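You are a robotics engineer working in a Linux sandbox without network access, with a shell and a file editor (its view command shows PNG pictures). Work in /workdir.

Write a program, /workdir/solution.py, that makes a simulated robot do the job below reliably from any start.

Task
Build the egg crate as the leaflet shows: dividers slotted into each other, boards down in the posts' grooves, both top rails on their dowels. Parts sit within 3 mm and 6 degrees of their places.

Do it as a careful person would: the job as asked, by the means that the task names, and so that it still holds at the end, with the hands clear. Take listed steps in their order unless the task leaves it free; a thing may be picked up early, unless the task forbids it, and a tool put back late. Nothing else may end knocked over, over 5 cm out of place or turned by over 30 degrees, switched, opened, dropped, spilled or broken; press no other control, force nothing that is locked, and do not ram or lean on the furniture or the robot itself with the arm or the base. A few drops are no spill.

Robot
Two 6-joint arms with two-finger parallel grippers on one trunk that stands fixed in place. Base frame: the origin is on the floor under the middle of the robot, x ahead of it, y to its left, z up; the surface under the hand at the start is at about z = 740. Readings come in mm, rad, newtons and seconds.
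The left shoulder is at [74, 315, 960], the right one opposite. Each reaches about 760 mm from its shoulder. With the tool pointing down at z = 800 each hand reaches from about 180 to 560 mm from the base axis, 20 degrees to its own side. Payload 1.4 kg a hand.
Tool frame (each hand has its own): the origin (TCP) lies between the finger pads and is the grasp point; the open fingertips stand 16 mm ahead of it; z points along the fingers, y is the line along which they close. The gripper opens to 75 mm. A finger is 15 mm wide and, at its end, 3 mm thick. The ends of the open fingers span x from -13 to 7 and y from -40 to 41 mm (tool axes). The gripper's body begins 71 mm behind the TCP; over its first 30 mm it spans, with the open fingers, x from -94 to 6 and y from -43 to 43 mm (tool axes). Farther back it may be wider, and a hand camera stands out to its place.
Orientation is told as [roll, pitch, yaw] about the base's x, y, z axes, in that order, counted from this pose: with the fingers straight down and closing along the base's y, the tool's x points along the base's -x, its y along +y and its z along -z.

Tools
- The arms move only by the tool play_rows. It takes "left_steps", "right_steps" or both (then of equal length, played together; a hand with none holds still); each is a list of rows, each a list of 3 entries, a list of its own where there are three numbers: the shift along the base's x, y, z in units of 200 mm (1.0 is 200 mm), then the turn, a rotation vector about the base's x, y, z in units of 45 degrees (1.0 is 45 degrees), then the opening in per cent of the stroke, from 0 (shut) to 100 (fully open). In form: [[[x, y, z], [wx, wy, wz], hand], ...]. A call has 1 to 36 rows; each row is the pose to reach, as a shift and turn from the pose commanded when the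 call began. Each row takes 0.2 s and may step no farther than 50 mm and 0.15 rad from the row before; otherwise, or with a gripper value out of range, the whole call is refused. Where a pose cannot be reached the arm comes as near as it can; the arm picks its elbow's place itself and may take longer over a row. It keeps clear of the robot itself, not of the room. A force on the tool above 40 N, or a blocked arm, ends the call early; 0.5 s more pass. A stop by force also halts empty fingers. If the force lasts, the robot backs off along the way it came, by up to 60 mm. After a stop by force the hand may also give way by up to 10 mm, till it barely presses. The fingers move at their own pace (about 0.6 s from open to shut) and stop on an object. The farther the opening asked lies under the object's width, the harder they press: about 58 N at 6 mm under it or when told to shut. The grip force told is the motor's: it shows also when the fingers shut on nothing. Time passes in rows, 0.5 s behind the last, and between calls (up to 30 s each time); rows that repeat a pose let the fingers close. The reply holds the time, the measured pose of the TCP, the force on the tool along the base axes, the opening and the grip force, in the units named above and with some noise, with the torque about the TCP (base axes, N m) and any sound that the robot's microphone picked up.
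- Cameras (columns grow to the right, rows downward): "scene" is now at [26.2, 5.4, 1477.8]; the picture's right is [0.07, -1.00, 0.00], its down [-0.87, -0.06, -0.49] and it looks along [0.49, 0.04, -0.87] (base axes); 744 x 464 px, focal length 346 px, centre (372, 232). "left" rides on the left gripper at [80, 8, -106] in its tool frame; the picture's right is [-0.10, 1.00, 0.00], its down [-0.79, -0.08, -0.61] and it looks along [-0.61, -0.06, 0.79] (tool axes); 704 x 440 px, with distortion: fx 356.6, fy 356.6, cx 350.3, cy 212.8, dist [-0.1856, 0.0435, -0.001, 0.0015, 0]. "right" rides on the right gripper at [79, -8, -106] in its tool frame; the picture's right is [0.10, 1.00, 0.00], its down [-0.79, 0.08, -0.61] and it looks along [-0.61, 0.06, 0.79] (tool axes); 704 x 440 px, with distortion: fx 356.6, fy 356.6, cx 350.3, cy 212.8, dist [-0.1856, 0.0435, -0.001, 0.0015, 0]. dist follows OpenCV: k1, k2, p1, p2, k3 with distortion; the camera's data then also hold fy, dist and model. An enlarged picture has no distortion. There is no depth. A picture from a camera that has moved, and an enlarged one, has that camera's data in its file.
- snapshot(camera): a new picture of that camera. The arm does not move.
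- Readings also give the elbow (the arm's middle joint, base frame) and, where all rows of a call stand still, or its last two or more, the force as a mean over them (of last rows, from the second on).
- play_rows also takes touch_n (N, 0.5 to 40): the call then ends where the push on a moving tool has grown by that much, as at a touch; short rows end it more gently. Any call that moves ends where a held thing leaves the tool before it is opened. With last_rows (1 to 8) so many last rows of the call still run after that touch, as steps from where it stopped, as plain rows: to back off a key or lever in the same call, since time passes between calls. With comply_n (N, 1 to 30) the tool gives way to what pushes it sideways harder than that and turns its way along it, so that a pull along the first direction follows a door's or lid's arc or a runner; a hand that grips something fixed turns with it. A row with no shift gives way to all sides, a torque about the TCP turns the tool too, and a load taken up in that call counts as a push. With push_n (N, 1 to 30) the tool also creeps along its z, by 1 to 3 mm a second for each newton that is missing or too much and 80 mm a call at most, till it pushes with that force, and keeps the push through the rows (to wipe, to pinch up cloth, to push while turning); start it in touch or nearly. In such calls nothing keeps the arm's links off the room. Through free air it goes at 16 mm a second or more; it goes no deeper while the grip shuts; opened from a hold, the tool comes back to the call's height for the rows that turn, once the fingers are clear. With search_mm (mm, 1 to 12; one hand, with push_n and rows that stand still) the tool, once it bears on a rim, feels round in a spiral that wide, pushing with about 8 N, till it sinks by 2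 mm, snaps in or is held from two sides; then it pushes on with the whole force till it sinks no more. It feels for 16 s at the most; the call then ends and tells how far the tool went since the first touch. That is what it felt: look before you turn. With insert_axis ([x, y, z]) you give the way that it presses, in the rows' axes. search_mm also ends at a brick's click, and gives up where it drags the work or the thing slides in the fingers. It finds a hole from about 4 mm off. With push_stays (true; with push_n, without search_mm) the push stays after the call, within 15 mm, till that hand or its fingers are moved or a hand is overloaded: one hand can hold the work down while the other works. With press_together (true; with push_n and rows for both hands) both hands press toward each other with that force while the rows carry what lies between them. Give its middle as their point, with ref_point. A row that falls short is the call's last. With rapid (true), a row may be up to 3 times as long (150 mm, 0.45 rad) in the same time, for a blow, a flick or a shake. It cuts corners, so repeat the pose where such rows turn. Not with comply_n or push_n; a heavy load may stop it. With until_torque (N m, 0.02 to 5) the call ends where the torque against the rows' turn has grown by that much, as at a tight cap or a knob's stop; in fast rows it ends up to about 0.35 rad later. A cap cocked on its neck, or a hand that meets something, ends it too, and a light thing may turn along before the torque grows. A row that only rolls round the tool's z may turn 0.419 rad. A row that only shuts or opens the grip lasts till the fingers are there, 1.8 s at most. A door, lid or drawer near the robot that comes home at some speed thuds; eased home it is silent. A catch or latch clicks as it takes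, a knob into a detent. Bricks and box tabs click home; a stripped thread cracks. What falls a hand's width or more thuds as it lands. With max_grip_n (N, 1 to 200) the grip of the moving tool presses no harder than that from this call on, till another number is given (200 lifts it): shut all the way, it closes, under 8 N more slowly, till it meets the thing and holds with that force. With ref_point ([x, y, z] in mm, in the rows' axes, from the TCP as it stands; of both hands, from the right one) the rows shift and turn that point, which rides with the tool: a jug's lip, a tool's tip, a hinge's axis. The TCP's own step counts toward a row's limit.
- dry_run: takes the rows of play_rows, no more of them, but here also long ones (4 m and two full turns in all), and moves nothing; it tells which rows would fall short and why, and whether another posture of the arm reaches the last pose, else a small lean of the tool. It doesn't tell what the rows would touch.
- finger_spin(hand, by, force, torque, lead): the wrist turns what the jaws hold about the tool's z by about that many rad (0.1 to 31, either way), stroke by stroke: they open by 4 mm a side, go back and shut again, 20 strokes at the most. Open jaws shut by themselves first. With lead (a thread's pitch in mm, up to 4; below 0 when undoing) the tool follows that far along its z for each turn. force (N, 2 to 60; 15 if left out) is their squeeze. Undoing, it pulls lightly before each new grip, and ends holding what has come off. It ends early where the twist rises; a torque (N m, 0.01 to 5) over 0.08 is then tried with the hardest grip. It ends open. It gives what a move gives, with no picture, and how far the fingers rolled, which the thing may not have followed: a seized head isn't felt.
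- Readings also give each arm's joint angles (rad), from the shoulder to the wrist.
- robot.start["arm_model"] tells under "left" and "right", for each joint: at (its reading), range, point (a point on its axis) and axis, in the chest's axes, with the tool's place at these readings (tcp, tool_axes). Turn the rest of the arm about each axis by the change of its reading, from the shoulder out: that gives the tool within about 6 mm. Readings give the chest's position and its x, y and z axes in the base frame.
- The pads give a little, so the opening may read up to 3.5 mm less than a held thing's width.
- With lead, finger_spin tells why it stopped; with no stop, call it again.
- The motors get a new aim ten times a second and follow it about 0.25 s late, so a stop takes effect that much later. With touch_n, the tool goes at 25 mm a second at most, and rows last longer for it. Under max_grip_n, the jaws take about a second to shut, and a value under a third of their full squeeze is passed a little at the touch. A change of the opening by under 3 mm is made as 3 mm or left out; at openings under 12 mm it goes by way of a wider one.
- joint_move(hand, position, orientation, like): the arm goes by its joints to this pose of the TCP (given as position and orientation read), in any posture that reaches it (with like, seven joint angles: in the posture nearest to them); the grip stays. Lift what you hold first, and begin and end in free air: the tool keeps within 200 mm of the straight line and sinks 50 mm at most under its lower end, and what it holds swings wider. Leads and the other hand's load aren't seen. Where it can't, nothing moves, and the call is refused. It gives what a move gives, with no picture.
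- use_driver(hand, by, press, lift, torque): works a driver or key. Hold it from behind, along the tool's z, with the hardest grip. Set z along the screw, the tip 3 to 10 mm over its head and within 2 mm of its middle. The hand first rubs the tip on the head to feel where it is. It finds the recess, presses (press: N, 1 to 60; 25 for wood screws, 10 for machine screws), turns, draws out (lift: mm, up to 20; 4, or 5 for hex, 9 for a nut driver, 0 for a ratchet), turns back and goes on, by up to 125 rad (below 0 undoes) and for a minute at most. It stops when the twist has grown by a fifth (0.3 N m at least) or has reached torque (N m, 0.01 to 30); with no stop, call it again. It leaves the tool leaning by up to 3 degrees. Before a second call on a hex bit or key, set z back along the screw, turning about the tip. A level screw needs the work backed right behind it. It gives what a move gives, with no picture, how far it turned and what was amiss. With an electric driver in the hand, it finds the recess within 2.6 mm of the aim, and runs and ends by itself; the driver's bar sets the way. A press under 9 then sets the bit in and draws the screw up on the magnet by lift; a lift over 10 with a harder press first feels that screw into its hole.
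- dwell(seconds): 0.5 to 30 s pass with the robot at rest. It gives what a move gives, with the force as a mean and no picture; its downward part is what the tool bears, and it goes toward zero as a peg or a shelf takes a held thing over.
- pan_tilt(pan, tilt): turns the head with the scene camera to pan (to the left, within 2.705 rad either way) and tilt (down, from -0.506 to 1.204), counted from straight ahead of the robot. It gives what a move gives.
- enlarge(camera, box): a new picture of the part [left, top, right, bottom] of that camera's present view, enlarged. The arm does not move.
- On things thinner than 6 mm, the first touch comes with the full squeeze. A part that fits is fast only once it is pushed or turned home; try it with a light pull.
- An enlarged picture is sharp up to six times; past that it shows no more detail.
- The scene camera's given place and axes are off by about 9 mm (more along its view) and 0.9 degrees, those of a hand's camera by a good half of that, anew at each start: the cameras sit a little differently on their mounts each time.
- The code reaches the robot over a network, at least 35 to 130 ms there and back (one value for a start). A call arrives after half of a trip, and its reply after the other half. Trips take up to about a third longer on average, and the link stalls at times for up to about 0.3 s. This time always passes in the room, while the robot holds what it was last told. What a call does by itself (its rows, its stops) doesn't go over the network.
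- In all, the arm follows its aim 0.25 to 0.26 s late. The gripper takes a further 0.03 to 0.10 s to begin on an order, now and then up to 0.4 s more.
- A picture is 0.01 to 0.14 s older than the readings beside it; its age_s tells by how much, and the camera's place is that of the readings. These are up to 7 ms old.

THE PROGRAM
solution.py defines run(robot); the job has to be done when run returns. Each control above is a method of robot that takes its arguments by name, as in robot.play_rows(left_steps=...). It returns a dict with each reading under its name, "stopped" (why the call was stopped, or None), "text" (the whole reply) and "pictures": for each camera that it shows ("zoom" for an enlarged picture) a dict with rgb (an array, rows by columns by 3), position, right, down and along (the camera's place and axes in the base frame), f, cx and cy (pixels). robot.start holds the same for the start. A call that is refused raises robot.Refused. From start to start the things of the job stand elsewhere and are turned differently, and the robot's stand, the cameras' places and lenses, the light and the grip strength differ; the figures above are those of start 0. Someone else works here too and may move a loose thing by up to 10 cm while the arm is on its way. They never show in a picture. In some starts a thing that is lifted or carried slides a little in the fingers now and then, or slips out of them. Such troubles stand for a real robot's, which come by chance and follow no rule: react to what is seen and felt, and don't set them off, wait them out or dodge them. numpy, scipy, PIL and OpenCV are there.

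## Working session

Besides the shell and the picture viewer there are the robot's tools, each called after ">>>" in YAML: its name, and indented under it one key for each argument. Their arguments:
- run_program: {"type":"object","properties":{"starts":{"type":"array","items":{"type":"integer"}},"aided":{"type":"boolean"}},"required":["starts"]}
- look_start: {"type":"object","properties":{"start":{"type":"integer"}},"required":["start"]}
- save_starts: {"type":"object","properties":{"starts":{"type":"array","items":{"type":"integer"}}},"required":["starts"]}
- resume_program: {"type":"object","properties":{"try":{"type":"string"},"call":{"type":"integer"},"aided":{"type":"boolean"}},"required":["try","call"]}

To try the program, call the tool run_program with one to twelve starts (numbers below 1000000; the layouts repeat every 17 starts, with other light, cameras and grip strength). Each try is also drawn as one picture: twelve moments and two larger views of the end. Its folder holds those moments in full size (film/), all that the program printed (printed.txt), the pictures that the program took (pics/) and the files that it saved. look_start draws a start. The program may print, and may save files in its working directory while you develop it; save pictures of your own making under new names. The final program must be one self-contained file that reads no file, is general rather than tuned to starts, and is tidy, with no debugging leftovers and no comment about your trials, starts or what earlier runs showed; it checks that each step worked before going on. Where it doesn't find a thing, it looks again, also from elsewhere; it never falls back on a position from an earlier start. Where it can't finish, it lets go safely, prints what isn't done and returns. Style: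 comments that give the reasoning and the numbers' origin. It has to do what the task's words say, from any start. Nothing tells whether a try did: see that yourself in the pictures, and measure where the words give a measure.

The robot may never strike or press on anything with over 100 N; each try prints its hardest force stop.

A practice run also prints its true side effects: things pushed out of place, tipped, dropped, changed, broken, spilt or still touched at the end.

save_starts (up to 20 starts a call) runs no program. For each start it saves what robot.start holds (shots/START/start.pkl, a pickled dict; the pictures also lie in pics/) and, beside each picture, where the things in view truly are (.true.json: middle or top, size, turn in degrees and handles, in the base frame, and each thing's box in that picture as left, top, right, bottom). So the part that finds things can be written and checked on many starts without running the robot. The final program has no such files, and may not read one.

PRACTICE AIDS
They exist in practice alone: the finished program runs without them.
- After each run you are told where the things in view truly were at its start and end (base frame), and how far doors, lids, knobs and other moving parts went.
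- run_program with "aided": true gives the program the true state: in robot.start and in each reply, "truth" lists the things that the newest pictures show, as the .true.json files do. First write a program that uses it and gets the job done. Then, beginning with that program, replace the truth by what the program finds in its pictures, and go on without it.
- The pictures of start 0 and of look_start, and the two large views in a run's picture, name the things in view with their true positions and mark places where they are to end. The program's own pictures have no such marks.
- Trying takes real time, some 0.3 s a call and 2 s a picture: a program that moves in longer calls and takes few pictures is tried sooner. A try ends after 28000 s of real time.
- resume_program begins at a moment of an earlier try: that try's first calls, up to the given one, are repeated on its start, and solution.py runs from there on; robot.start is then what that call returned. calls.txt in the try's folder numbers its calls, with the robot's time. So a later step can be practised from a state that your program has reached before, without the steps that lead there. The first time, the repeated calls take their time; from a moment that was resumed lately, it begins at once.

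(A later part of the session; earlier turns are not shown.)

>>> run_program:
  starts: [136,137,138,139,140,141,142,143,144,145,146,147]

```text
start 136: the program ran to its end; ended at 1676 s after 1521 calls; force stops 0; side effects: none; picture: runs/035_start136/film.png
truly, at the start (base frame, mm): egg crate floor middle [575.0, 7.0, 754.0], turned -137.0 degrees; corner post middle [679.0, 398.0, 790.0], turned 162.0 degrees; corner post middle [660.0, 343.0, 790.0], turned 72.0 degrees; corner post middle [642.0, 288.0, 790.0], turned 162.0 degrees; corner post middle [624.0, 233.0, 790.0], turned 72.0 degrees; long divider middle [355.0, 359.0, 773.0], turned -113.0 degrees; long side board middle [425.0, 330.0, 782.0], turned -113.0 degrees; end board middle [550.0, -244.0, 782.0], turned -81.0 degrees; top rail middle [376.0, -256.0, 747.0], turned -87.0 degrees; long divider middle [390.0, 345.0, 773.0], turned -113.0 degrees; long side board middle [460.0, 315.0, 782.0], turned -113.0 degrees; end board middle [587.0, -238.0, 782.0], turned -81.0 degrees; top rail middle [347.0, 20.0, 747.0], turned -68.0 degrees; cross divider middle [437.0, -262.0, 773.0], turned -81.0 degrees; cross divider middle [475.0, -256.0, 773.0], turned -81.0 degrees; cross divider middle [512.0, -250.0, 773.0], turned -81.0 degrees
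truly, at the end (base frame, mm): egg crate floor middle [473.0, 25.0, 754.0], turned 136.0 degrees; corner post middle [451.0, 155.0, 792.0], turned -133.0 degrees; corner post middle [495.0, -105.0, 792.0], turned 46.0 degrees; corner post middle [604.0, 10.0, 792.0], turned 136.0 degrees; corner post middle [342.0, 40.0, 792.0], turned -44.0 degrees; long divider middle [456.0, 6.0, 783.0], turned 136.0 degrees; long side board middle [418.0, -32.0, 792.0], turned 136.0 degrees; end board middle [396.0, 97.0, 792.0], turned 46.0 degrees; top rail middle [397.0, 97.0, 835.0], turned -134.0 degrees; long divider middle [491.0, 44.0, 783.0], turned 136.0 degrees; long side board middle [527.0, 83.0, 792.0], turned 136.0 degrees; end board middle [549.0, -48.0, 792.0], turned -134.0 degrees; top rail middle [549.0, -48.0, 835.0], turned -134.0 degrees; cross divider middle [473.0, 25.0, 783.0], turned 47.0 degrees; cross divider middle [435.0, 61.0, 783.0], turned 47.0 degrees; cross divider middle [511.0, -11.0, 783.0], turned 46.0 degrees
The crate is built.

start 137: the program ran to its end; ended at 1477 s after 1449 calls; force stops 0; side effects: none; picture: runs/035_start137/film.png
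truly, at the start (base frame, mm): egg crate floor middle [464.0, 64.0, 754.0], turned -176.0 degrees; corner post middle [662.0, 273.0, 790.0], turned 91.0 degrees; corner post middle [663.0, 216.0, 790.0], turned -179.0 degrees; corner post middle [664.0, 158.0, 790.0], turned 91.0 degrees; long divider middle [340.0, 406.0, 773.0], turned -99.0 degrees; long side board middle [415.0, 394.0, 782.0], turned -99.0 degrees; end board middle [568.0, -164.0, 782.0], turned -100.0 degrees; top rail middle [275.0, -157.0, 747.0], turned -90.0 degrees; long divider middle [378.0, 400.0, 773.0], turned -99.0 degrees; long side board middle [453.0, 388.0, 782.0], turned -99.0 degrees; end board middle [606.0, -170.0, 782.0], turned -100.0 degrees; top rail middle [343.0, -205.0, 747.0], turned -76.0 degrees; cross divider middle [456.0, -143.0, 773.0], turned -100.0 degrees; cross divider middle [494.0, -150.0, 773.0], turned -100.0 degrees; cross divider middle [531.0, -157.0, 773.0], turned -100.0 degrees; short slotted stand middle [397.0, 397.0, 751.0], turned -99.0 degrees
truly, at the end (base frame, mm): egg crate floor middle [423.0, 99.0, 754.0], turned 151.0 degrees; corner post middle [370.0, 219.0, 792.0], turned -118.0 degrees; corner post middle [292.0, 82.0, 792.0], turned -30.0 degrees; corner post middle [553.0, 116.0, 792.0], turned 149.0 degrees; corner post middle [475.0, -22.0, 792.0], turned 62.0 degrees; long divider middle [437.0, 121.0, 783.0], turned 151.0 degrees; long side board middle [462.0, 168.0, 792.0], turned 151.0 degrees; end board middle [332.0, 150.0, 792.0], turned -120.0 degrees; top rail middle [514.0, 46.0, 835.0], turned -119.0 degrees; long divider middle [411.0, 76.0, 783.0], turned 151.0 degrees; long side board middle [384.0, 30.0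, 792.0], turned 150.0 degrees; end board middle [514.0, 47.0, 792.0], turned -120.0 degrees; top rail middle [332.0, 150.0, 835.0], turned -120.0 degrees; cross divider middle [378.0, 124.0, 783.0], turned -119.0 degrees; cross divider middle [424.0, 98.0, 783.0], turned -120.0 degrees; cross divider middle [469.0, 73.0, 783.0], turned -120.0 degrees
The crate is built.

start 138: the program ran to its end; ended at 1511 s after 1463 calls; force stops 0; side effects: none; picture: runs/035_start138/film.png
truly, at the start (base frame, mm): egg crate floor middle [577.0, 64.0, 754.0], turned 3.0 degrees; corner post middle [661.0, 496.0, 790.0], turned 167.0 degrees; corner post middle [648.0, 440.0, 790.0], turned 77.0 degrees; corner post middle [635.0, 383.0, 790.0], turned 167.0 degrees; corner post middle [622.0, 327.0, 790.0], turned 77.0 degrees; long divider middle [395.0, 267.0, 773.0], turned -52.0 degrees; long side board middle [455.0, 313.0, 782.0], turned -52.0 degrees; end board middle [524.0, -188.0, 782.0], turned -57.0 degrees; top rail middle [360.0, 76.0, 747.0], turned 69.0 degrees; long divider middle [425.0, 290.0, 773.0], turned -52.0 degrees; long side board middle [485.0, 337.0, 782.0], turned -52.0 degrees; end board middle [556.0, -168.0, 782.0], turned -57.0 degrees; top rail middle [340.0, -225.0, 747.0], turned 86.0 degrees; cross divider middle [429.0, -250.0, 773.0], turned -57.0 degrees; cross divider middle [460.0, -230.0, 773.0], turned -57.0 degrees; cross divider middle [492.0, -209.0, 773.0], turned -57.0 degrees
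truly, at the end (base frame, mm): egg crate floor middle [461.0, 48.0, 754.0], turned -14.0 degrees; corner post middle [582.0, 99.0, 792.0], turned 166.0 degrees; corner post middle [543.0, -55.0, 792.0], turned 76.0 degrees; corner post middle [378.0, 150.0, 792.0], turned -103.0 degrees; corner post middle [339.0, -4.0, 792.0], turned -14.0 degrees; long divider middle [455.0, 22.0, 783.0], turned -14.0 degrees; long side board middle [441.0, -29.0, 792.0], turned -14.0 degrees; end board middle [562.0, 22.0, 792.0], turned 76.0 degrees; top rail middle [358.0, 74.0, 835.0], turned 76.0 degrees; long divider middle [468.0, 73.0, 783.0], turned -14.0 degrees; long side board middle [479.0, 125.0, 792.0], turned -14.0 degrees; end board middle [359.0, 73.0, 792.0], turned 76.0 degrees; top rail middle [562.0, 22.0, 835.0], turned 76.0 degrees; cross divider middle [461.0, 47.0, 783.0], turned 76.0 degrees; cross divider middle [512.0, 35.0, 783.0], turned 76.0 degrees; cross divider middle [410.0, 60.0, 783.0], turned 76.0 degrees
The crate is built.

start 139: the program ran to its end; ended at 1463 s after 1364 calls; force stops 0; side effects: none; picture: runs/035_start139/film.png
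truly, at the start (base frame, mm): egg crate floor middle [529.0, 49.0, 754.0], turned -85.0 degrees; corner post middle [620.0, 319.0, 790.0], turned -169.0 degrees; corner post middle [632.0, 262.0, 790.0], turned 101.0 degrees; long divider middle [352.0, 315.0, 773.0], turned -67.0 degrees; long side board middle [422.0, 344.0, 782.0], turned -67.0 degrees; end board middle [544.0, -259.0, 782.0], turned -72.0 degrees; top rail middle [303.0, -23.0, 747.0], turned 79.0 degrees; long divider middle [387.0, 329.0, 773.0], turned -67.0 degrees; long side board middle [457.0, 358.0, 782.0], turned -67.0 degrees; end board middle [580.0, -247.0, 782.0], turned -72.0 degrees; top rail middle [329.0, -240.0, 747.0], turned -89.0 degrees; cross divider middle [435.0, -293.0, 773.0], turned -72.0 degrees; cross divider middle [471.0, -282.0, 773.0], turned -72.0 degrees; cross divider middle [507.0, -270.0, 773.0], turned -72.0 degrees; short slotted stand middle [405.0, 337.0, 751.0], turned -67.0 degrees; long slotted stand middle [507.0, -270.0, 751.0], turned -72.0 degrees
truly, at the end (base frame, mm): egg crate floor middle [414.0, 18.0, 754.0], turned -45.0 degrees; corner post middle [543.0, -1.0, 792.0], turned 135.0 degrees; corner post middle [283.0, 37.0, 792.0], turned -45.0 degrees; corner post middle [395.0, 149.0, 792.0], turned -134.0 degrees; corner post middle [431.0, -112.0, 792.0], turned 45.0 degrees; long divider middle [395.0, 0.0, 783.0], turned -45.0 degrees; long side board middle [357.0, -37.0, 792.0], turned -45.0 degrees; end board middle [338.0, 92.0, 792.0], turned 45.0 degrees; top rail middle [339.0, 93.0, 835.0], turned 45.0 degrees; long divider middle [432.0, 36.0, 783.0], turned -45.0 degrees; long side board middle [470.0, 74.0,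 792.0], turned -45.0 degrees; end board middle [487.0, -57.0, 792.0], turned 45.0 degrees; top rail middle [487.0, -56.0, 835.0], turned -135.0 degrees; cross divider middle [414.0, 18.0, 783.0], turned 45.0 degrees; cross divider middle [377.0, 55.0, 783.0], turned 45.0 degrees; cross divider middle [450.0, -19.0, 783.0], turned 45.0 degrees
The crate is built.

start 140: the program ran to its end; ended at 1433 s after 1377 calls; force stops 0; side effects: none; picture: runs/035_start140/film.png
truly, at the start (base frame, mm): egg crate floor middle [451.0, -65.0, 754.0], turned 9.0 degrees; corner post middle [530.0, 286.0, 790.0], turned -150.0 degrees; corner post middle [559.0, 236.0, 790.0], turned 120.0 degrees; corner post middle [588.0, 185.0, 790.0], turned -150.0 degrees; corner post middle [617.0, 135.0, 790.0], turned 120.0 degrees; long divider middle [295.0, 298.0, 773.0], turned -87.0 degrees; long side board middle [371.0, 301.0, 782.0], turned -87.0 degrees; end board middle [498.0, -374.0, 782.0], turned -115.0 degrees; top rail middle [231.0, -287.0, 747.0], turned -102.0 degrees; long divider middle [333.0, 300.0, 773.0], turned -87.0 degrees; long side board middle [409.0, 303.0, 782.0], turned -87.0 degrees; end board middle [533.0, -390.0, 782.0], turned -115.0 degrees; top rail middle [307.0, -321.0, 747.0], turned -94.0 degrees; cross divider middle [395.0, -327.0, 773.0], turned -115.0 degrees; cross divider middle [429.0, -343.0, 773.0], turned -115.0 degrees; cross divider middle [464.0, -358.0, 773.0], turned -115.0 degrees
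truly, at the end (base frame, mm): egg crate floor middle [381.0, 4.0, 754.0], turned -44.0 degrees; corner post middle [361.0, 134.0, 792.0], turned -134.0 degrees; corner post middle [250.0, 21.0, 792.0], turned -44.0 degrees; corner post middle [511.0, -13.0, 792.0], turned 135.0 degrees; corner post middle [400.0, -126.0, 792.0], turned 46.0 degrees; long divider middle [363.0, -14.0, 783.0], turned -44.0 degrees; long side board middle [325.0, -52.0, 792.0], turned -44.0 degrees; end board middle [305.0, 77.0, 792.0], turned -134.0 degrees; top rail middle [306.0, 78.0, 835.0], turned 46.0 degrees; long divider middle [399.0, 23.0, 783.0], turned -44.0 degrees; long side board middle [436.0, 61.0, 792.0], turned 136.0 degrees; end board middle [455.0, -69.0, 792.0], turned -134.0 degrees; top rail middle [456.0, -69.0, 835.0], turned 46.0 degrees; cross divider middle [381.0, 4.0, 783.0], turned -134.0 degrees; cross divider middle [344.0, 41.0, 783.0], turned -134.0 degrees; cross divider middle [418.0, -32.0, 783.0], turned -134.0 degrees
Trouble: the top rail is not where it was
The crate is built.

start 141: the program ran to its end; ended at 1922 s after 1777 calls; force stops 0; side effects: none; picture: runs/035_start141/film.png
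truly, at the start (base frame, mm): egg crate floor middle [555.0, 31.0, 754.0], turned 174.0 degrees; corner post middle [619.0, 408.0, 790.0], turned 149.0 degrees; corner post middle [589.0, 358.0, 790.0], turned 59.0 degrees; corner post middle [560.0, 308.0, 790.0], turned 149.0 degrees; corner post middle [530.0, 258.0, 790.0], turned 59.0 degrees; long divider middle [335.0, 344.0, 773.0], turned -99.0 degrees; long side board middle [410.0, 332.0, 782.0], turned -99.0 degrees; end board middle [545.0, -238.0, 782.0], turned -83.0 degrees; top rail middle [332.0, 22.0, 747.0], turned -58.0 degrees; long divider middle [373.0, 338.0, 773.0], turned -99.0 degrees; long side board middle [448.0, 326.0, 782.0], turned -99.0 degrees; end board middle [583.0, -233.0, 782.0], turned -83.0 degrees; top rail middle [312.0, -299.0, 747.0], turned 130.0 degrees; cross divider middle [432.0, -252.0, 773.0], turned -83.0 degrees; cross divider middle [470.0, -248.0, 773.0], turned -83.0 degrees; cross divider middle [507.0, -243.0, 773.0], turned -83.0 degrees
truly, at the end (base frame, mm): egg crate floor middle [393.0, -9.0, 754.0], turned 103.0 degrees; corner post middle [493.0, -94.0, 792.0], turned 102.0 degrees; corner post middle [339.0, -129.0, 792.0], turned 15.0 degrees; corner post middle [447.0, 111.0, 792.0], turned -166.0 degrees; corner post middle [293.0, 76.0, 792.0], turned -80.0 degrees; long divider middle [368.0, -14.0, 783.0], turned 103.0 degrees; long side board middle [315.0, -27.0, 792.0], turned 103.0 degrees; end board middle [416.0, -110.0, 792.0], turned 13.0 degrees; top rail middle [417.0, -111.0, 835.0], turned -167.0 degrees; long divider middle [419.0, -3.0, 783.0], turned 103.0 degrees; long side board middle [470.0, 8.0, 792.0], turned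 103.0 degrees; end board middle [370.0, 93.0, 792.0], turned 13.0 degrees; top rail middle [370.0, 94.0, 835.0], turned -167.0 degrees; cross divider middle [393.0, -8.0, 783.0], turned 13.0 degrees; cross divider middle [382.0, 42.0, 783.0], turned 13.0 degrees; cross divider middle [404.0, -59.0, 783.0], turned 12.0 degrees
The crate is built.

start 142: the program ran to its end; ended at 1666 s after 1517 calls; force stops 0; side effects: none; picture: runs/035_start142/film.png
truly, at the start (base frame, mm): egg crate floor middle [525.0, 60.0, 754.0], turned -86.0 degrees; corner post middle [570.0, 413.0, 790.0], turned 164.0 degrees; corner post middle [554.0, 358.0, 790.0], turned 74.0 degrees; corner post middle [538.0, 302.0, 790.0], turned 164.0 degrees; corner post middle [521.0, 246.0, 790.0], turned 74.0 degrees; long divider middle [309.0, 401.0, 773.0], turned -108.0 degrees; long side board middle [381.0, 378.0, 782.0], turned -108.0 degrees; end board middle [639.0, -190.0, 782.0], turned -73.0 degrees; top rail middle [323.0, 104.0, 747.0], turned 80.0 degrees; long divider middle [345.0, 389.0, 773.0], turned -108.0 degrees; long side board middle [417.0, 366.0, 782.0], turned -108.0 degrees; end board middle [675.0, -179.0, 782.0], turned -73.0 degrees; top rail middle [404.0, -181.0, 747.0], turned -111.0 degrees; cross divider middle [530.0, -224.0, 773.0], turned -73.0 degrees; cross divider middle [566.0, -213.0, 773.0], turned -73.0 degrees; cross divider middle [602.0, -201.0, 773.0], turned -73.0 degrees
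truly, at the end (base frame, mm): egg crate floor middle [368.0, 13.0, 754.0], turned -90.0 degrees; corner post middle [448.0, -92.0, 792.0], turned 90.0 degrees; corner post middle [289.0, -93.0, 792.0], turned 0.0 degrees; corner post middle [446.0, 118.0, 792.0], turned -179.0 degrees; corner post middle [287.0, 117.0, 792.0], turned -90.0 degrees; long divider middle [394.0, 14.0, 783.0], turned 90.0 degrees; long side board middle [447.0, 13.0, 792.0], turned 91.0 degrees; end board middle [366.0, 117.0, 792.0], turned 0.0 degrees; top rail middle [367.0, 118.0, 835.0], turned -179.0 degrees; long divider middle [342.0, 13.0, 783.0], turned 90.0 degrees; long side board middle [288.0, 13.0, 792.0], turned 91.0 degrees; end board middle [368.0, -93.0, 792.0], turned -179.0 degrees; top rail middle [368.0, -92.0, 835.0], turned 1.0 degrees; cross divider middle [368.0, -39.0, 783.0], turned 0.0 degrees; cross divider middle [368.0, 13.0, 783.0], turned 0.0 degrees; cross divider middle [367.0, 65.0, 783.0], turned 0.0 degrees
The crate is built.

start 143: the program ran to its end; ended at 1490 s after 1336 calls; force stops 0; side effects: none; picture: runs/035_start143/film.png
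truly, at the start (base frame, mm): egg crate floor middle [373.0, 35.0, 754.0], turned -178.0 degrees; corner post middle [528.0, 408.0, 790.0], turned 154.0 degrees; corner post middle [503.0, 356.0, 790.0], turned 64.0 degrees; corner post middle [477.0, 304.0, 790.0], turned 154.0 degrees; corner post middle [452.0, 251.0, 790.0], turned 64.0 degrees; long divider middle [238.0, 274.0, 773.0], turned -61.0 degrees; long side board middle [305.0, 310.0, 782.0], turned -61.0 degrees; end board middle [490.0, -203.0, 782.0], turned -74.0 degrees; top rail middle [200.0, -284.0, 747.0], turned 76.0 degrees; long divider middle [272.0, 292.0, 773.0], turned -61.0 degrees; long side board middle [338.0, 328.0, 782.0], turned -61.0 degrees; end board middle [526.0, -192.0, 782.0], turned -74.0 degrees; top rail middle [291.0, -192.0, 747.0], turned -95.0 degrees; cross divider middle [380.0, -235.0, 773.0], turned -74.0 degrees; cross divider middle [417.0, -224.0, 773.0], turned -74.0 degrees; cross divider middle [453.0, -213.0, 773.0], turned -74.0 degrees
truly, at the end (base frame, mm): egg crate floor middle [324.0, 19.0, 754.0], turned -180.0 degrees; corner post middle [429.0, -60.0, 792.0], turned 90.0 degrees; corner post middle [219.0, -60.0, 792.0], turned 1.0 degrees; corner post middle [429.0, 98.0, 792.0], turned -180.0 degrees; corner post middle [219.0, 98.0, 792.0], turned -90.0 degrees; long divider middle [324.0, 45.0, 783.0], turned 0.0 degrees; long side board middle [323.0, 98.0, 792.0], turned 0.0 degrees; end board middle [430.0, 19.0, 792.0], turned 90.0 degrees; top rail middle [218.0, 19.0, 835.0], turned 90.0 degrees; long divider middle [325.0, -7.0, 783.0], turned 0.0 degrees; long side board middle [324.0, -60.0, 792.0], turned 0.0 degrees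; end board middle [218.0, 19.0, 792.0], turned -90.0 degrees; top rail middle [428.0, 20.0, 835.0], turned -90.0 degrees; cross divider middle [325.0, 19.0, 783.0], turned 90.0 degrees; cross divider middle [376.0, 19.0, 783.0], turned 90.0 degrees; cross divider middle [272.0, 19.0, 783.0], turned 90.0 degrees
The right arm stopped: it would meet the robot
Trouble: the right arm met something on its way
The right arm stopped: it would meet the robot
Trouble: the right arm met something on its way
The crate is built.

start 144: the program ran to its end; ended at 1911 s after 1692 calls; force stops 0; side effects: none; picture: runs/035_start144/film.png
truly, at the start (base frame, mm): egg crate floor middle [493.0, 45.0, 754.0], turned 11.0 degrees; corner post middle [541.0, 399.0, 790.0], turned -168.0 degrees; corner post middle [553.0, 342.0, 790.0], turned 102.0 degrees; corner post middle [565.0, 286.0, 790.0], turned -168.0 degrees; corner post middle [578.0, 229.0, 790.0], turned 102.0 degrees; long divider middle [350.0, 370.0, 773.0], turned -91.0 degrees; long side board middle [426.0, 369.0, 782.0], turned -91.0 degrees; end board middle [546.0, -319.0, 782.0], turned -90.0 degrees; top rail middle [354.0, -292.0, 747.0], turned -86.0 degrees; long divider middle [388.0, 369.0, 773.0], turned -91.0 degrees; long side board middle [464.0, 369.0, 782.0], turned -91.0 degrees; end board middle [584.0, -319.0, 782.0], turned -90.0 degrees; top rail middle [540.0, -132.0, 747.0], turned 3.0 degrees; cross divider middle [432.0, -320.0, 773.0], turned -90.0 degrees; cross divider middle [470.0, -320.0, 773.0], turned -90.0 degrees; cross divider middle [508.0, -320.0, 773.0], turned -90.0 degrees
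truly, at the end (base frame, mm): egg crate floor middle [407.0, 21.0, 754.0], turned -44.0 degrees; corner post middle [386.0, 151.0, 792.0], turned -134.0 degrees; corner post middle [276.0, 38.0, 792.0], turned -44.0 degrees; corner post middle [537.0, 5.0, 792.0], turned 136.0 degrees; corner post middle [427.0, -109.0, 792.0], turned 46.0 degrees; long divider middle [388.0, 3.0, 783.0], turned 136.0 degrees; long side board middle [351.0, -35.0, 792.0], turned 136.0 degrees; end board middle [330.0, 94.0, 792.0], turned 46.0 degrees; top rail middle [482.0, -52.0, 835.0], turned -134.0 degrees; long divider middle [426.0, 39.0, 783.0], turned 136.0 degrees; long side board middle [461.0, 79.0, 792.0], turned 136.0 degrees; end board middle [482.0, -53.0, 792.0], turned 46.0 degrees; top rail middle [330.0, 95.0, 835.0], turned 46.0 degrees; cross divider middle [407.0, 22.0, 783.0], turned 44.0 degrees; cross divider middle [370.0, 58.0, 783.0], turned 44.0 degrees; cross divider middle [445.0, -14.0, 783.0], turned 44.0 degrees
The right arm stopped: stopped in row 5 (right hand): the held thing left the tool; the commanded pose is now the measured one
Trouble: a part has slipped out of the fingers
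The crate is built.

start 145: the program ran to its end; ended at 1419 s after 1333 calls; force stops 0; side effects: none; picture: runs/035_start145/film.png
truly, at the start (base frame, mm): egg crate floor middle [536.0, 161.0, 754.0], turned -176.0 degrees; corner post middle [525.0, 501.0, 790.0], turned -169.0 degrees; corner post middle [537.0, 445.0, 790.0], turned 101.0 degrees; corner post middle [548.0, 388.0, 790.0], turned -169.0 degrees; corner post middle [559.0, 331.0, 790.0], turned 101.0 degrees; long divider middle [271.0, 418.0, 773.0], turned -111.0 degrees; long side board middle [342.0, 392.0, 782.0], turned -111.0 degrees; end board middle [431.0, -206.0, 782.0], turned -74.0 degrees; top rail middle [336.0, 115.0, 747.0], turned -85.0 degrees; long divider middle [306.0, 405.0, 773.0], turned -111.0 degrees; long side board middle [377.0, 379.0, 782.0], turned -111.0 degrees; end board middle [468.0, -195.0, 782.0], turned -74.0 degrees; top rail middle [458.0, -44.0, 747.0], turned -15.0 degrees; cross divider middle [321.0, -237.0, 773.0], turned -74.0 degrees; cross divider middle [358.0, -227.0, 773.0], turned -74.0 degrees; cross divider middle [394.0, -216.0, 773.0], turned -74.0 degrees
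truly, at the end (base frame, mm): egg crate floor middle [366.0, 41.0, 754.0], turned 150.0 degrees; corner post middle [496.0, 56.0, 792.0], turned 149.0 degrees; corner post middle [235.0, 26.0, 792.0], turned -31.0 degrees; corner post middle [315.0, 162.0, 792.0], turned -120.0 degrees; corner post middle [416.0, -81.0, 792.0], turned 59.0 degrees; long divider middle [353.0, 18.0, 783.0], turned 149.0 degrees; long side board middle [325.0, -27.0, 792.0], turned 150.0 degrees; end board middle [456.0, -13.0, 792.0], turned 60.0 degrees; top rail middle [456.0, -13.0, 835.0], turned -120.0 degrees; long divider middle [379.0, 63.0, 783.0], turned 149.0 degrees; long side board middle [405.0, 109.0, 792.0], turned 150.0 degrees; end board middle [275.0, 94.0, 792.0], turned -121.0 degrees; top rail middle [275.0, 94.0, 835.0], turned -121.0 degrees; cross divider middle [366.0, 41.0, 783.0], turned 59.0 degrees; cross divider middle [321.0, 67.0, 783.0], turned 59.0 degrees; cross divider middle [411.0, 14.0, 783.0], turned 59.0 degrees
The crate is built.

start 146: the program ran to its end; ended at 1701 s after 1515 calls; force stops 0; side effects: none; picture: runs/035_start146/film.png
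truly, at the start (base frame, mm): egg crate floor middle [534.0, 45.0, 754.0], turned 96.0 degrees; corner post middle [654.0, 313.0, 790.0], turned -162.0 degrees; corner post middle [673.0, 258.0, 790.0], turned 108.0 degrees; long divider middle [325.0, 361.0, 773.0], turned -97.0 degrees; long side board middle [401.0, 351.0, 782.0], turned -97.0 degrees; end board middle [561.0, -245.0, 782.0], turned -93.0 degrees; top rail middle [295.0, -166.0, 747.0], turned -97.0 degrees; long divider middle [363.0, 356.0, 773.0], turned -97.0 degrees; long side board middle [439.0, 347.0, 782.0], turned -97.0 degrees; end board middle [599.0, -247.0, 782.0], turned -93.0 degrees; top rail middle [369.0, -175.0, 747.0], turned -88.0 degrees; cross divider middle [447.0, -240.0, 773.0], turned -93.0 degrees; cross divider middle [485.0, -242.0, 773.0], turned -93.0 degrees; cross divider middle [523.0, -243.0, 773.0], turned -93.0 degrees; short slotted stand middle [382.0, 354.0, 751.0], turned -97.0 degrees; long slotted stand middle [523.0, -243.0, 751.0], turned -93.0 degrees
truly, at the end (base frame, mm): egg crate floor middle [421.0, 21.0, 754.0], turned 134.0 degrees; corner post middle [405.0, 152.0, 792.0], turned -136.0 degrees; corner post middle [291.0, 42.0, 792.0], turned -46.0 degrees; corner post middle [551.0, 0.0, 792.0], turned 135.0 degrees; corner post middle [436.0, -110.0, 792.0], turned 44.0 degrees; long divider middle [402.0, 3.0, 783.0], turned 134.0 degrees; long side board middle [363.0, -33.0, 792.0], turned 134.0 degrees; end board middle [347.0, 97.0, 792.0], turned -136.0 degrees; top rail middle [348.0, 96.0, 835.0], turned -136.0 degrees; long divider middle [440.0, 38.0, 783.0], turned 134.0 degrees; long side board middle [478.0, 76.0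, 792.0], turned 134.0 degrees; end board middle [493.0, -55.0, 792.0], turned -136.0 degrees; top rail middle [494.0, -55.0, 835.0], turned -136.0 degrees; cross divider middle [421.0, 21.0, 783.0], turned -136.0 degrees; cross divider middle [456.0, -17.0, 783.0], turned -136.0 degrees; cross divider middle [385.0, 58.0, 783.0], turned -136.0 degrees
The crate is built.

start 147: the program ran to its end; ended at 1624 s after 1427 calls; force stops 0; side effects: none; picture: runs/035_start147/film.png
truly, at the start (base frame, mm): egg crate floor middle [487.0, -45.0, 754.0], turned 37.0 degrees; corner post middle [522.0, 352.0, 790.0], turned 173.0 degrees; corner post middle [514.0, 294.0, 790.0], turned 83.0 degrees; corner post middle [507.0, 237.0, 790.0], turned 173.0 degrees; corner post middle [500.0, 179.0, 790.0], turned 83.0 degrees; long divider middle [309.0, 291.0, 773.0], turned -75.0 degrees; long side board middle [383.0, 311.0, 782.0], turned -75.0 degrees; end board middle [627.0, -305.0, 782.0], turned -71.0 degrees; top rail middle [353.0, -343.0, 747.0], turned 166.0 degrees; long divider middle [346.0, 301.0, 773.0], turned -75.0 degrees; long side board middle [420.0, 321.0, 782.0], turned -75.0 degrees; end board middle [663.0, -293.0, 782.0], turned -71.0 degrees; top rail middle [280.0, -71.0, 747.0], turned -81.0 degrees; cross divider middle [519.0, -342.0, 773.0], turned -71.0 degrees; cross divider middle [555.0, -330.0, 773.0], turned -71.0 degrees; cross divider middle [591.0, -318.0, 773.0], turned -71.0 degrees
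truly, at the end (base frame, mm): egg crate floor middle [370.0, -8.0, 754.0], turned 89.0 degrees; corner post middle [448.0, -114.0, 792.0], turned 89.0 degrees; corner post middle [289.0, -112.0, 792.0], turned 0.0 degrees; corner post middle [449.0, 96.0, 792.0], turned 180.0 degrees; corner post middle [291.0, 98.0, 792.0], turned -90.0 degrees; long divider middle [396.0, -8.0, 783.0], turned -91.0 degrees; long side board middle [448.0, -10.0, 792.0], turned -90.0 degrees; end board middle [368.0, -113.0, 792.0], turned -1.0 degrees; top rail middle [368.0, -113.0, 835.0], turned 180.0 degrees; long divider middle [344.0, -7.0, 783.0], turned -91.0 degrees; long side board middle [290.0, -8.0, 792.0], turned -90.0 degrees; end board middle [370.0, 97.0, 792.0], turned -1.0 degrees; top rail middle [370.0, 98.0, 835.0], turned 180.0 degrees; cross divider middle [369.0, -8.0, 783.0], turned -1.0 degrees; cross divider middle [369.0, -60.0, 783.0], turned -1.0 degrees; cross divider middle [370.0, 44.0, 783.0], turned -1.0 degrees
The crate is built.
```

```bash
cd /workdir && md5sum solution.py && ls -d runs/035_* runs/036_* 2>/dev/null | tr '\n' ' '; echo; find runs/035_start144 -maxdepth 1 | head -20; cat runs/035_start144/printed.txt; sed -n 1,158p src/20_parts.py
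```

```text
f9b2e42739da99cfc109e167a1afa0b7  solution.py
runs/035_start136 runs/035_start137 runs/035_start138 runs/035_start139 runs/035_start140 runs/035_start141 runs/035_start142 runs/035_start143 runs/035_start144 runs/035_start145 runs/035_start146 runs/035_start147 
runs/035_start144
runs/035_start144/film
runs/035_start144/calls.txt
runs/035_start144/solution.py
runs/035_start144/printed.txt
runs/035_start144/pics
runs/035_start144/film.png
The right arm stopped: stopped in row 5 (right hand): the held thing left the tool; the commanded pose is now the measured one
Trouble: a part has slipped out of the fingers
The crate is built.
# ----------------------------------------------------------------------------
# The kit. All sizes were measured in enlarged pictures; the order and the places are the leaflet's.
# Boards, dividers and rails have their origin in the middle of the lower edge, x along, z up.
# ----------------------------------------------------------------------------
TABLE = 740.0
FLOOR_TOP = TABLE + 18
POST_X, POST_Y, POST_HEIGHT, TENON, DOWEL = 105.0, 79.0, 70.0, 14.0, 13.0
CLIP_X, CLIP_Y, CLIP_HEIGHT = 78.0, 26.0, 10.0
SLOT_X, SLOT_DEPTH, DIVIDER_HEIGHT, BOARD_HEIGHT = 52.0, 26.0, 50.0, 68.0
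SLOT_END = DIVIDER_HEIGHT - SLOT_DEPTH
SIGNS = [(1, 1), (-1, 1), (-1, -1), (1, -1)]


def floor_shape():
    """Origin in the middle of the top face; four sockets and four pairs of chamfered clips."""
    shape = Shape().block((-125, -99, -18), (125, 99, 0), rims=(1,))
    cheek = np.array([(2.4, 0), (7, 0), (7, CLIP_HEIGHT), (3.9, CLIP_HEIGHT), (2.4, 7)])
    for a, b in SIGNS:
        shape.prism(square(a * POST_X, b * POST_Y, 7.4), 2, -15, 0, hole=True, rims=(1,), sides=False)
        x, y = a * CLIP_X, b * CLIP_Y
        for c in (-1, 1):
            shape.prism(cheek * (c, 1) + (y, 0), 0, x - 12, x + 12)
            shape.solid((x - 12, y + c * 2.4, 0), (x + 12, y + c * 7, 7))
            shape.solid((x - 12, y + c * 3.9, 0), (x + 12, y + c * 7, CLIP_HEIGHT))
    return shape


def divider_shape(half, slots, open_up):
    """The slots are 4.8 wide, with mouths chamfered by 1.5 over 3.5."""
    def level(below_mouth):
        return DIVIDER_HEIGHT - below_mouth if open_up else below_mouth

    notch = [(-3.9, 0), (-2.4, 3.5), (-2.4, SLOT_DEPTH), (2.4, SLOT_DEPTH), (2.4, 3.5), (3.9, 0)]
    outline = [(half, DIVIDER_HEIGHT), (-half, DIVIDER_HEIGHT), (-half, 0)]
    outline += [(x + dx, depth) for x in slots for dx, depth in notch] + [(half, 0)]
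    shape = Shape().prism([(x, level(depth)) for x, depth in outline], 1, -2, 2)
    shape.solid((-half, -2, level(DIVIDER_HEIGHT)), (half, 2, level(SLOT_DEPTH)))
    teeth = [-half] + [x + dx for x in slots for dx in (-2.4, 2.4)] + [half]
    for a, b in zip(teeth[::2], teeth[1::2]):
        shape.solid((a, -2, 0), (b, 2, DIVIDER_HEIGHT))
    return shape


def post_shape():
    """Origin in the middle of the shoulder; the grooves, 6 deep, are in the +x and +y faces."""
    def section(g):
        return [(-12, -12), (12, -12), (12, -g), (6, -g), (6, g), (12, g),
                (12, 12), (g, 12), (g, 6), (-g, 6), (-g, 12), (-12, 12)]

    top = POST_HEIGHT
    shape = Shape().prism(section(3.4), 2, 0, top - 3, rims=(0,))
    shape.prism(section(4.6), 2, 0, top, rims=(1,), sides=False)
    for lo, hi in [((-12, -12), (6, 6)), ((-12, -12), (12, -3.4)), ((-12, -12), (-3.4, 12)), ((3.4, 3.4), (12, 12))]:
        shape.solid((*lo, 0), (*hi, top))
    shape.prism(circle(0, 0, 4.5, 24), 2, top, top + DOWEL - 1.4, smooth=True, rims=())
    shape.prism(circle(0, 0, 3.1), 2, top, top + DOWEL, rims=(1,), sides=False)
    shape.solid((-3.6, -3.6, top), (3.6, 3.6, top + DOWEL - 1))
    shape.prism(square(0, 0, 7), 2, 3 - TENON, 0, rims=())
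    return shape.solid((-7, -7, -TENON), (7, 7, 0))


def rail_shape():
    shape = Shape().block((-94, -12, 0), (94, 12, 14))
    for y in (-POST_Y, POST_Y):
        shape.prism(circle(y, 0, 4.9), 2, 0, 14, hole=True, sides=False)
    return shape


SQUARE_TURNS = Rotation.create_group("O").as_matrix().round()  # the 24 ways in which a box can lie


class Kind:
    """A kind of part: its shape, its colour, its main box and its places on the floor."""

    def __init__(self, name, shape, colour, length, thickness, height, places):
        self.name, self.shape, self.colour, self.places = name, shape, colour, places
        self.size, self.stock = np.array([length, thickness, height], float), []
        self.middle = pose(EZ * height / 2)

    def alike(self):
        """The poses in which the main box fills the same room."""
        return [self.middle @ pose(R=R) @ inv(self.middle) for R in SQUARE_TURNS
                if np.allclose(np.abs(R) @ self.size, self.size)]


def board_shape(length):
    return Shape().block((-length / 2, -3, 0), (length / 2, 3, BOARD_HEIGHT))


QUARTER = np.pi / 2
FLOOR = Kind("floor", floor_shape(), "pale", 250, 198, 0, [])
LONG = Kind("long divider", divider_shape(100, (-SLOT_X, 0, SLOT_X), True), "wood", 200, 4, DIVIDER_HEIGHT,
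            [flat(0, y, 0) for y in (-CLIP_Y, CLIP_Y)])
CROSS = Kind("cross divider", divider_shape(74, (-CLIP_Y, CLIP_Y), False), "wood", 148, 4, DIVIDER_HEIGHT,
             [flat(x, 0, 0, QUARTER) for x in (0, -SLOT_X, SLOT_X)])
# Each post turns its grooves towards its two neighbours.
POST = Kind("post", post_shape(), "brown", 24, 24, POST_HEIGHT,
            [flat(a * POST_X, b * POST_Y, 0, (i + 2) * QUARTER) for i, (a, b) in enumerate(SIGNS)])
SIDE = Kind("side board", board_shape(197), "red", 197, 6, BOARD_HEIGHT, [flat(0, y, 0) for y in (-POST_Y, POST_Y)])
END = Kind("end board", board_shape(145), "red", 145, 6, BOARD_HEIGHT,
           [flat(x, 0, 0, QUARTER) for x in (-POST_X, POST_X)])
RAIL = Kind("top rail", rail_shape(), "orange", 188, 24, 14,
            [flat(x, 0, POST_HEIGHT, QUARTER) for x in (-POST_X, POST_X)])
LEAFLET = [LONG, CROSS, POST, SIDE, END, RAIL]


class Thing(Frame):
    """A part or a rack. A part rides on its rack, on the hand that holds it or on the floor."""

    def __init__(self, kind, local, parent=None):
        super().__init__(local, kind.shape, parent, kind.name)
        self.kind, self.place = kind, None
        self.restless = False  # whether it may jump by more than a fit can follow
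        self.fallen = False
        self.doubt = self.wander = sliding(1.5, 0.5)  # now, and what comes on top by the next look

    def lying(self):
        """The pose on a level at height 0 in which it lies on the side that now faces down most."""
        R = SQUARE_TURNS[(SQUARE_TURNS[:, 2] @ self.world[2, :3]).argmax()]
        middle = R @ self.kind.middle[:3, 3]
        return pose((-middle[0], -middle[1], -(self.shape.boxes @ R[2]).min()), R)

    def over_table(self):
        """The heights of its main box's corners, the lowest first."""
        box = box_points(-self.kind.size / 2, self.kind.size / 2, 1e3)
        return np.sort(apply(self.world @ self.kind.middle, box)[:, 2]) - TABLE

    def rest_on_table(self):
        lie = self.lying()
        level = self.world @ inv(lie)
        self.parent, self.local, self.restless = None, flat(*level[:2, 3], TABLE, yaw_of(level)) @ lie, False
        self.doubt, self.wander = sliding(4, 3, lie), sliding(1.5, 0.5, lie)


class Rack:
    """A kind of rack: its shape and what stands in it, as (kind, pose in the rack)."""

    def __init__(self, name, shape, stock):
        self.name, self.shape, self.stock, self.colour = name, shape, stock, None


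def stand(name, kinds):
    """A plate of 8 with a pair of ribs every 38, which leaves a board 0.7 of play a side."""
    half = 19 * len(kinds)
    shape, stock = Shape().block((-60, -half, 0), (60, half, 8), rims=(1,)), []
    for i, kind in enumerate(kinds):
        y, gap = 38 * i + 19 - half, kind.size[1] / 2 + 0.7
        for side in (-1, 1):
            near, far = sorted((y + side * gap, y + side * (gap + 8)))
            shape.block((-50, near, 8), (50, far, 22), rims=(1,))
        stock.append((kind, flat(0, y, 8)))
    return Rack(name, shape, stock)


RACKS = [stand("short stand", [LONG, LONG, SIDE, SIDE]),
         stand("long stand", [CROSS, CROSS, CROSS, END, END]),
         Rack("post block", Shape().block((-115, -28, 0), (115, 28, 16), rims=(1,)),
              [(POST, flat(58 * i - 87, 0, 16, -QUARTER * (1 + i % 2))) for i in range(4)])]
```

View /workdir/runs/035_start144/film.png

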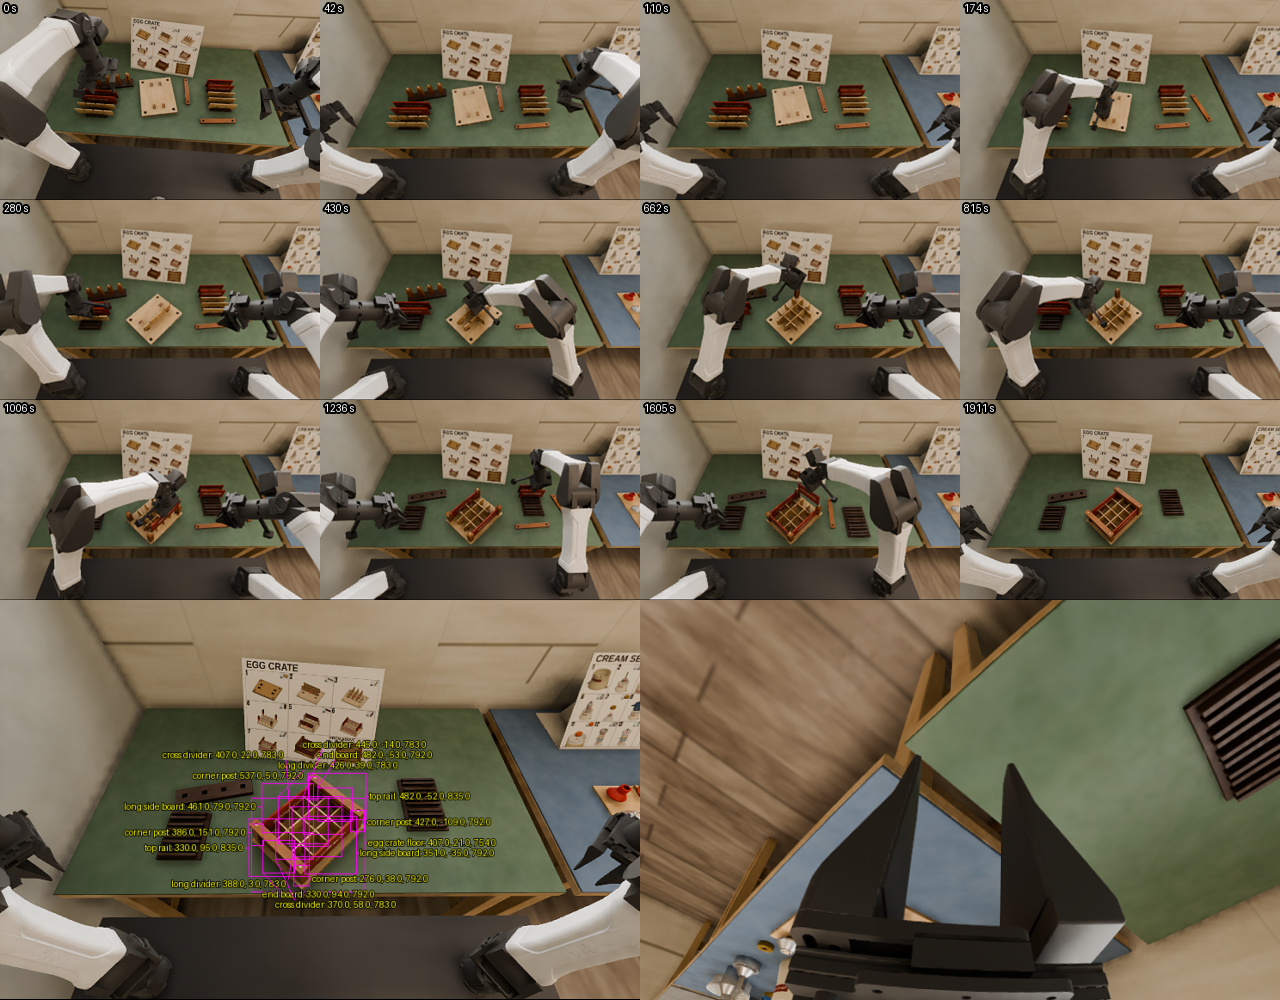

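```bash
mkdir -p /workdir/dev && cd /workdir/dev && cat > measure35.py <<'EOF'
import numpy as np
# true end states of run 035, in the order told: floor, 4 posts, long, side, end, rail, long, side, end, rail, 3 cross
D={
136:"473 25 754 136;451 155 792 -133;495 -105 792 46;604 10 792 136;342 40 792 -44;456 6 783 136;418 -32 792 136;396 97 792 46;397 97 835 -134;491 44 783 136;527 83 792 136;549 -48 792 -134;549 -48 835 -134;473 25 783 47;435 61 783 47;511 -11 783 46",
137:"423 99 754 151;370 219 792 -118;292 82 792 -30;553 116 792 149;475 -22 792 62;437 121 783 151;462 168 792 151;332 150 792 -120;514 46 835 -119;411 76 783 151;384 30 792 150;514 47 792 -120;332 150 835 -120;378 124 783 -119;424 98 783 -120;469 73 783 -120",
138:"461 48 754 -14;582 99 792 166;543 -55 792 76;378 150 792 -103;339 -4 792 -14;455 22 783 -14;441 -29 792 -14;562 22 792 76;358 74 835 76;468 73 783 -14;479 125 792 -14;359 73 792 76;562 22 835 76;461 47 783 76;512 35 783 76;410 60 783 76",
139:"414 18 754 -45;543 -1 792 135;283 37 792 -45;395 149 792 -134;431 -112 792 45;395 0 783 -45;357 -37 792 -45;338 92 792 45;339 93 835 45;432 36 783 -45;470 74 792 -45;487 -57 792 45;487 -56 835 -135;414 18 783 45;377 55 783 45;450 -19 783 45",
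140:"381 4 754 -44;361 134 792 -134;250 21 792 -44;511 -13 792 135;400 -126 792 46;363 -14 783 -44;325 -52 792 -44;305 77 792 -134;306 78 835 46;399 23 783 -44;436 61 792 136;455 -69 792 -134;456 -69 835 46;381 4 783 -134;344 41 783 -134;418 -32 783 -134",
141:"393 -9 754 103;493 -94 792 102;339 -129 792 15;447 111 792 -166;293 76 792 -80;368 -14 783 103;315 -27 792 103;416 -110 792 13;417 -111 835 -167;419 -3 783 103;470 8 792 103;370 93 792 13;370 94 835 -167;393 -8 783 13;382 42 783 13;404 -59 783 12",
142:"368 13 754 -90;448 -92 792 90;289 -93 792 0;446 118 792 -179;287 117 792 -90;394 14 783 90;447 13 792 91;366 117 792 0;367 118 835 -179;342 13 783 90;288 13 792 91;368 -93 792 -179;368 -92 835 1;368 -39 783 0;368 13 783 0;367 65 783 0",
143:"324 19 754 -180;429 -60 792 90;219 -60 792 1;429 98 792 -180;219 98 792 -90;324 45 783 0;323 98 792 0;430 19 792 90;218 19 835 90;325 -7 783 0;324 -60 792 0;218 19 792 -90;428 20 835 -90;325 19 783 90;376 19 783 90;272 19 783 90",
144:"407 21 754 -44;386 151 792 -134;276 38 792 -44;537 5 792 136;427 -109 792 46;388 3 783 136;351 -35 792 136;330 94 792 46;482 -52 835 -134;426 39 783 136;461 79 792 136;482 -53 792 46;330 95 835 46;407 22 783 44;370 58 783 44;445 -14 783 44",
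145:"366 41 754 150;496 56 792 149;235 26 792 -31;315 162 792 -120;416 -81 792 59;353 18 783 149;325 -27 792 150;456 -13 792 60;456 -13 835 -120;379 63 783 149;405 109 792 150;275 94 792 -121;275 94 835 -121;366 41 783 59;321 67 783 59;411 14 783 59",
146:"421 21 754 134;405 152 792 -136;291 42 792 -46;551 0 792 135;436 -110 792 44;402 3 783 134;363 -33 792 134;347 97 792 -136;348 96 835 -136;440 38 783 134;478 76 792 134;493 -55 792 -136;494 -55 835 -136;421 21 783 -136;456 -17 783 -136;385 58 783 -136",
147:"370 -8 754 89;448 -114 792 89;289 -112 792 0;449 96 792 180;291 98 792 -90;396 -8 783 -91;448 -10 792 -90;368 -113 792 -1;368 -113 835 180;344 -7 783 -91;290 -8 792 -90;370 97 792 -1;370 98 835 180;369 -8 783 -1;369 -60 783 -1;370 44 783 -1"}
K=['post']*4+['long','side','end','rail']*2+['cross']*3
P={'post':[(105,79,38,180),(-105,79,38,270),(-105,-79,38,0),(105,-79,38,90)],'long':[(0,y,29,0) for y in(-26,26)],
   'side':[(0,y,38,0) for y in(-79,79)],'end':[(x,0,38,90) for x in(-105,105)],'rail':[(x,0,81,90) for x in(-105,105)],
   'cross':[(x,0,29,90) for x in(-52,0,52)]}
for s,t in D.items():
    a=np.array([r.split() for r in t.split(';')],float); f=a[0]; c,n=np.cos(np.radians(f[3])),np.sin(np.radians(f[3]))
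    used=set(); R=[]
    for k,p in zip(K,a[1:]):
        d=p-f; l=np.array([c*d[0]+n*d[1],-n*d[0]+c*d[1],d[2]])
        e=[np.linalg.norm(l-q[:3]) for q in P[k]]; i=int(np.argmin(e)); used.add((k,i)); m=360 if k=='post' else 180
        R.append((e[i],abs((d[3]-P[k][i][3]+m/2)%m-m/2),abs(l[2]-P[k][i][2]),k))
    w=max(R); print(s,'places filled',len(used),'worst %.1f mm (%s)'%(w[0],w[3]),'worst turn %.0f deg'%max(r[1] for r in R),'worst height %.0f mm'%max(r[2] for r in R))
EOF
python3 measure35.py; cd /workdir; grep -n -i "left the tool\|thud" runs/035_start*/calls.txt | cut -c1-220 | head; head -3 runs/035_start144/calls.txt | cut -c1-200; ls runs/035_start144/film | tr '\n' ' '; ls runs/035_start144/pics | wc -l; ls runs/035_start144/pics | tail -4
```

```text
136 places filled 15 worst 1.7 mm (end) worst turn 1 deg worst height 0 mm
137 places filled 15 worst 2.3 mm (rail) worst turn 2 deg worst height 0 mm
138 places filled 15 worst 1.3 mm (rail) worst turn 1 deg worst height 0 mm
139 places filled 15 worst 1.8 mm (end) worst turn 1 deg worst height 0 mm
140 places filled 15 worst 1.7 mm (post) worst turn 1 deg worst height 0 mm
141 places filled 15 worst 1.4 mm (end) worst turn 3 deg worst height 0 mm
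142 places filled 15 worst 2.2 mm (post) worst turn 1 deg worst height 0 mm
143 places filled 15 worst 1.4 mm (rail) worst turn 1 deg worst height 0 mm
144 places filled 15 worst 1.8 mm (rail) worst turn 2 deg worst height 0 mm
145 places filled 15 worst 1.8 mm (post) worst turn 1 deg worst height 0 mm
146 places filled 15 worst 1.5 mm (side) worst turn 1 deg worst height 0 mm
147 places filled 15 worst 2.1 mm (rail) worst turn 1 deg worst height 0 mm
1 1.0 s joint_move
2 4.3 s play_rows
3 5.1 s joint_move
00_0s.png 01_42s.png 02_110s.png 03_174s.png 04_280s.png 05_430s.png 06_662s.png 07_815s.png 08_1006s.png 09_1236s.png 10_1605s.png 11_1911s.png 1446
997_zoom.json
997_zoom.png
998_zoom.json
998_zoom.png
```

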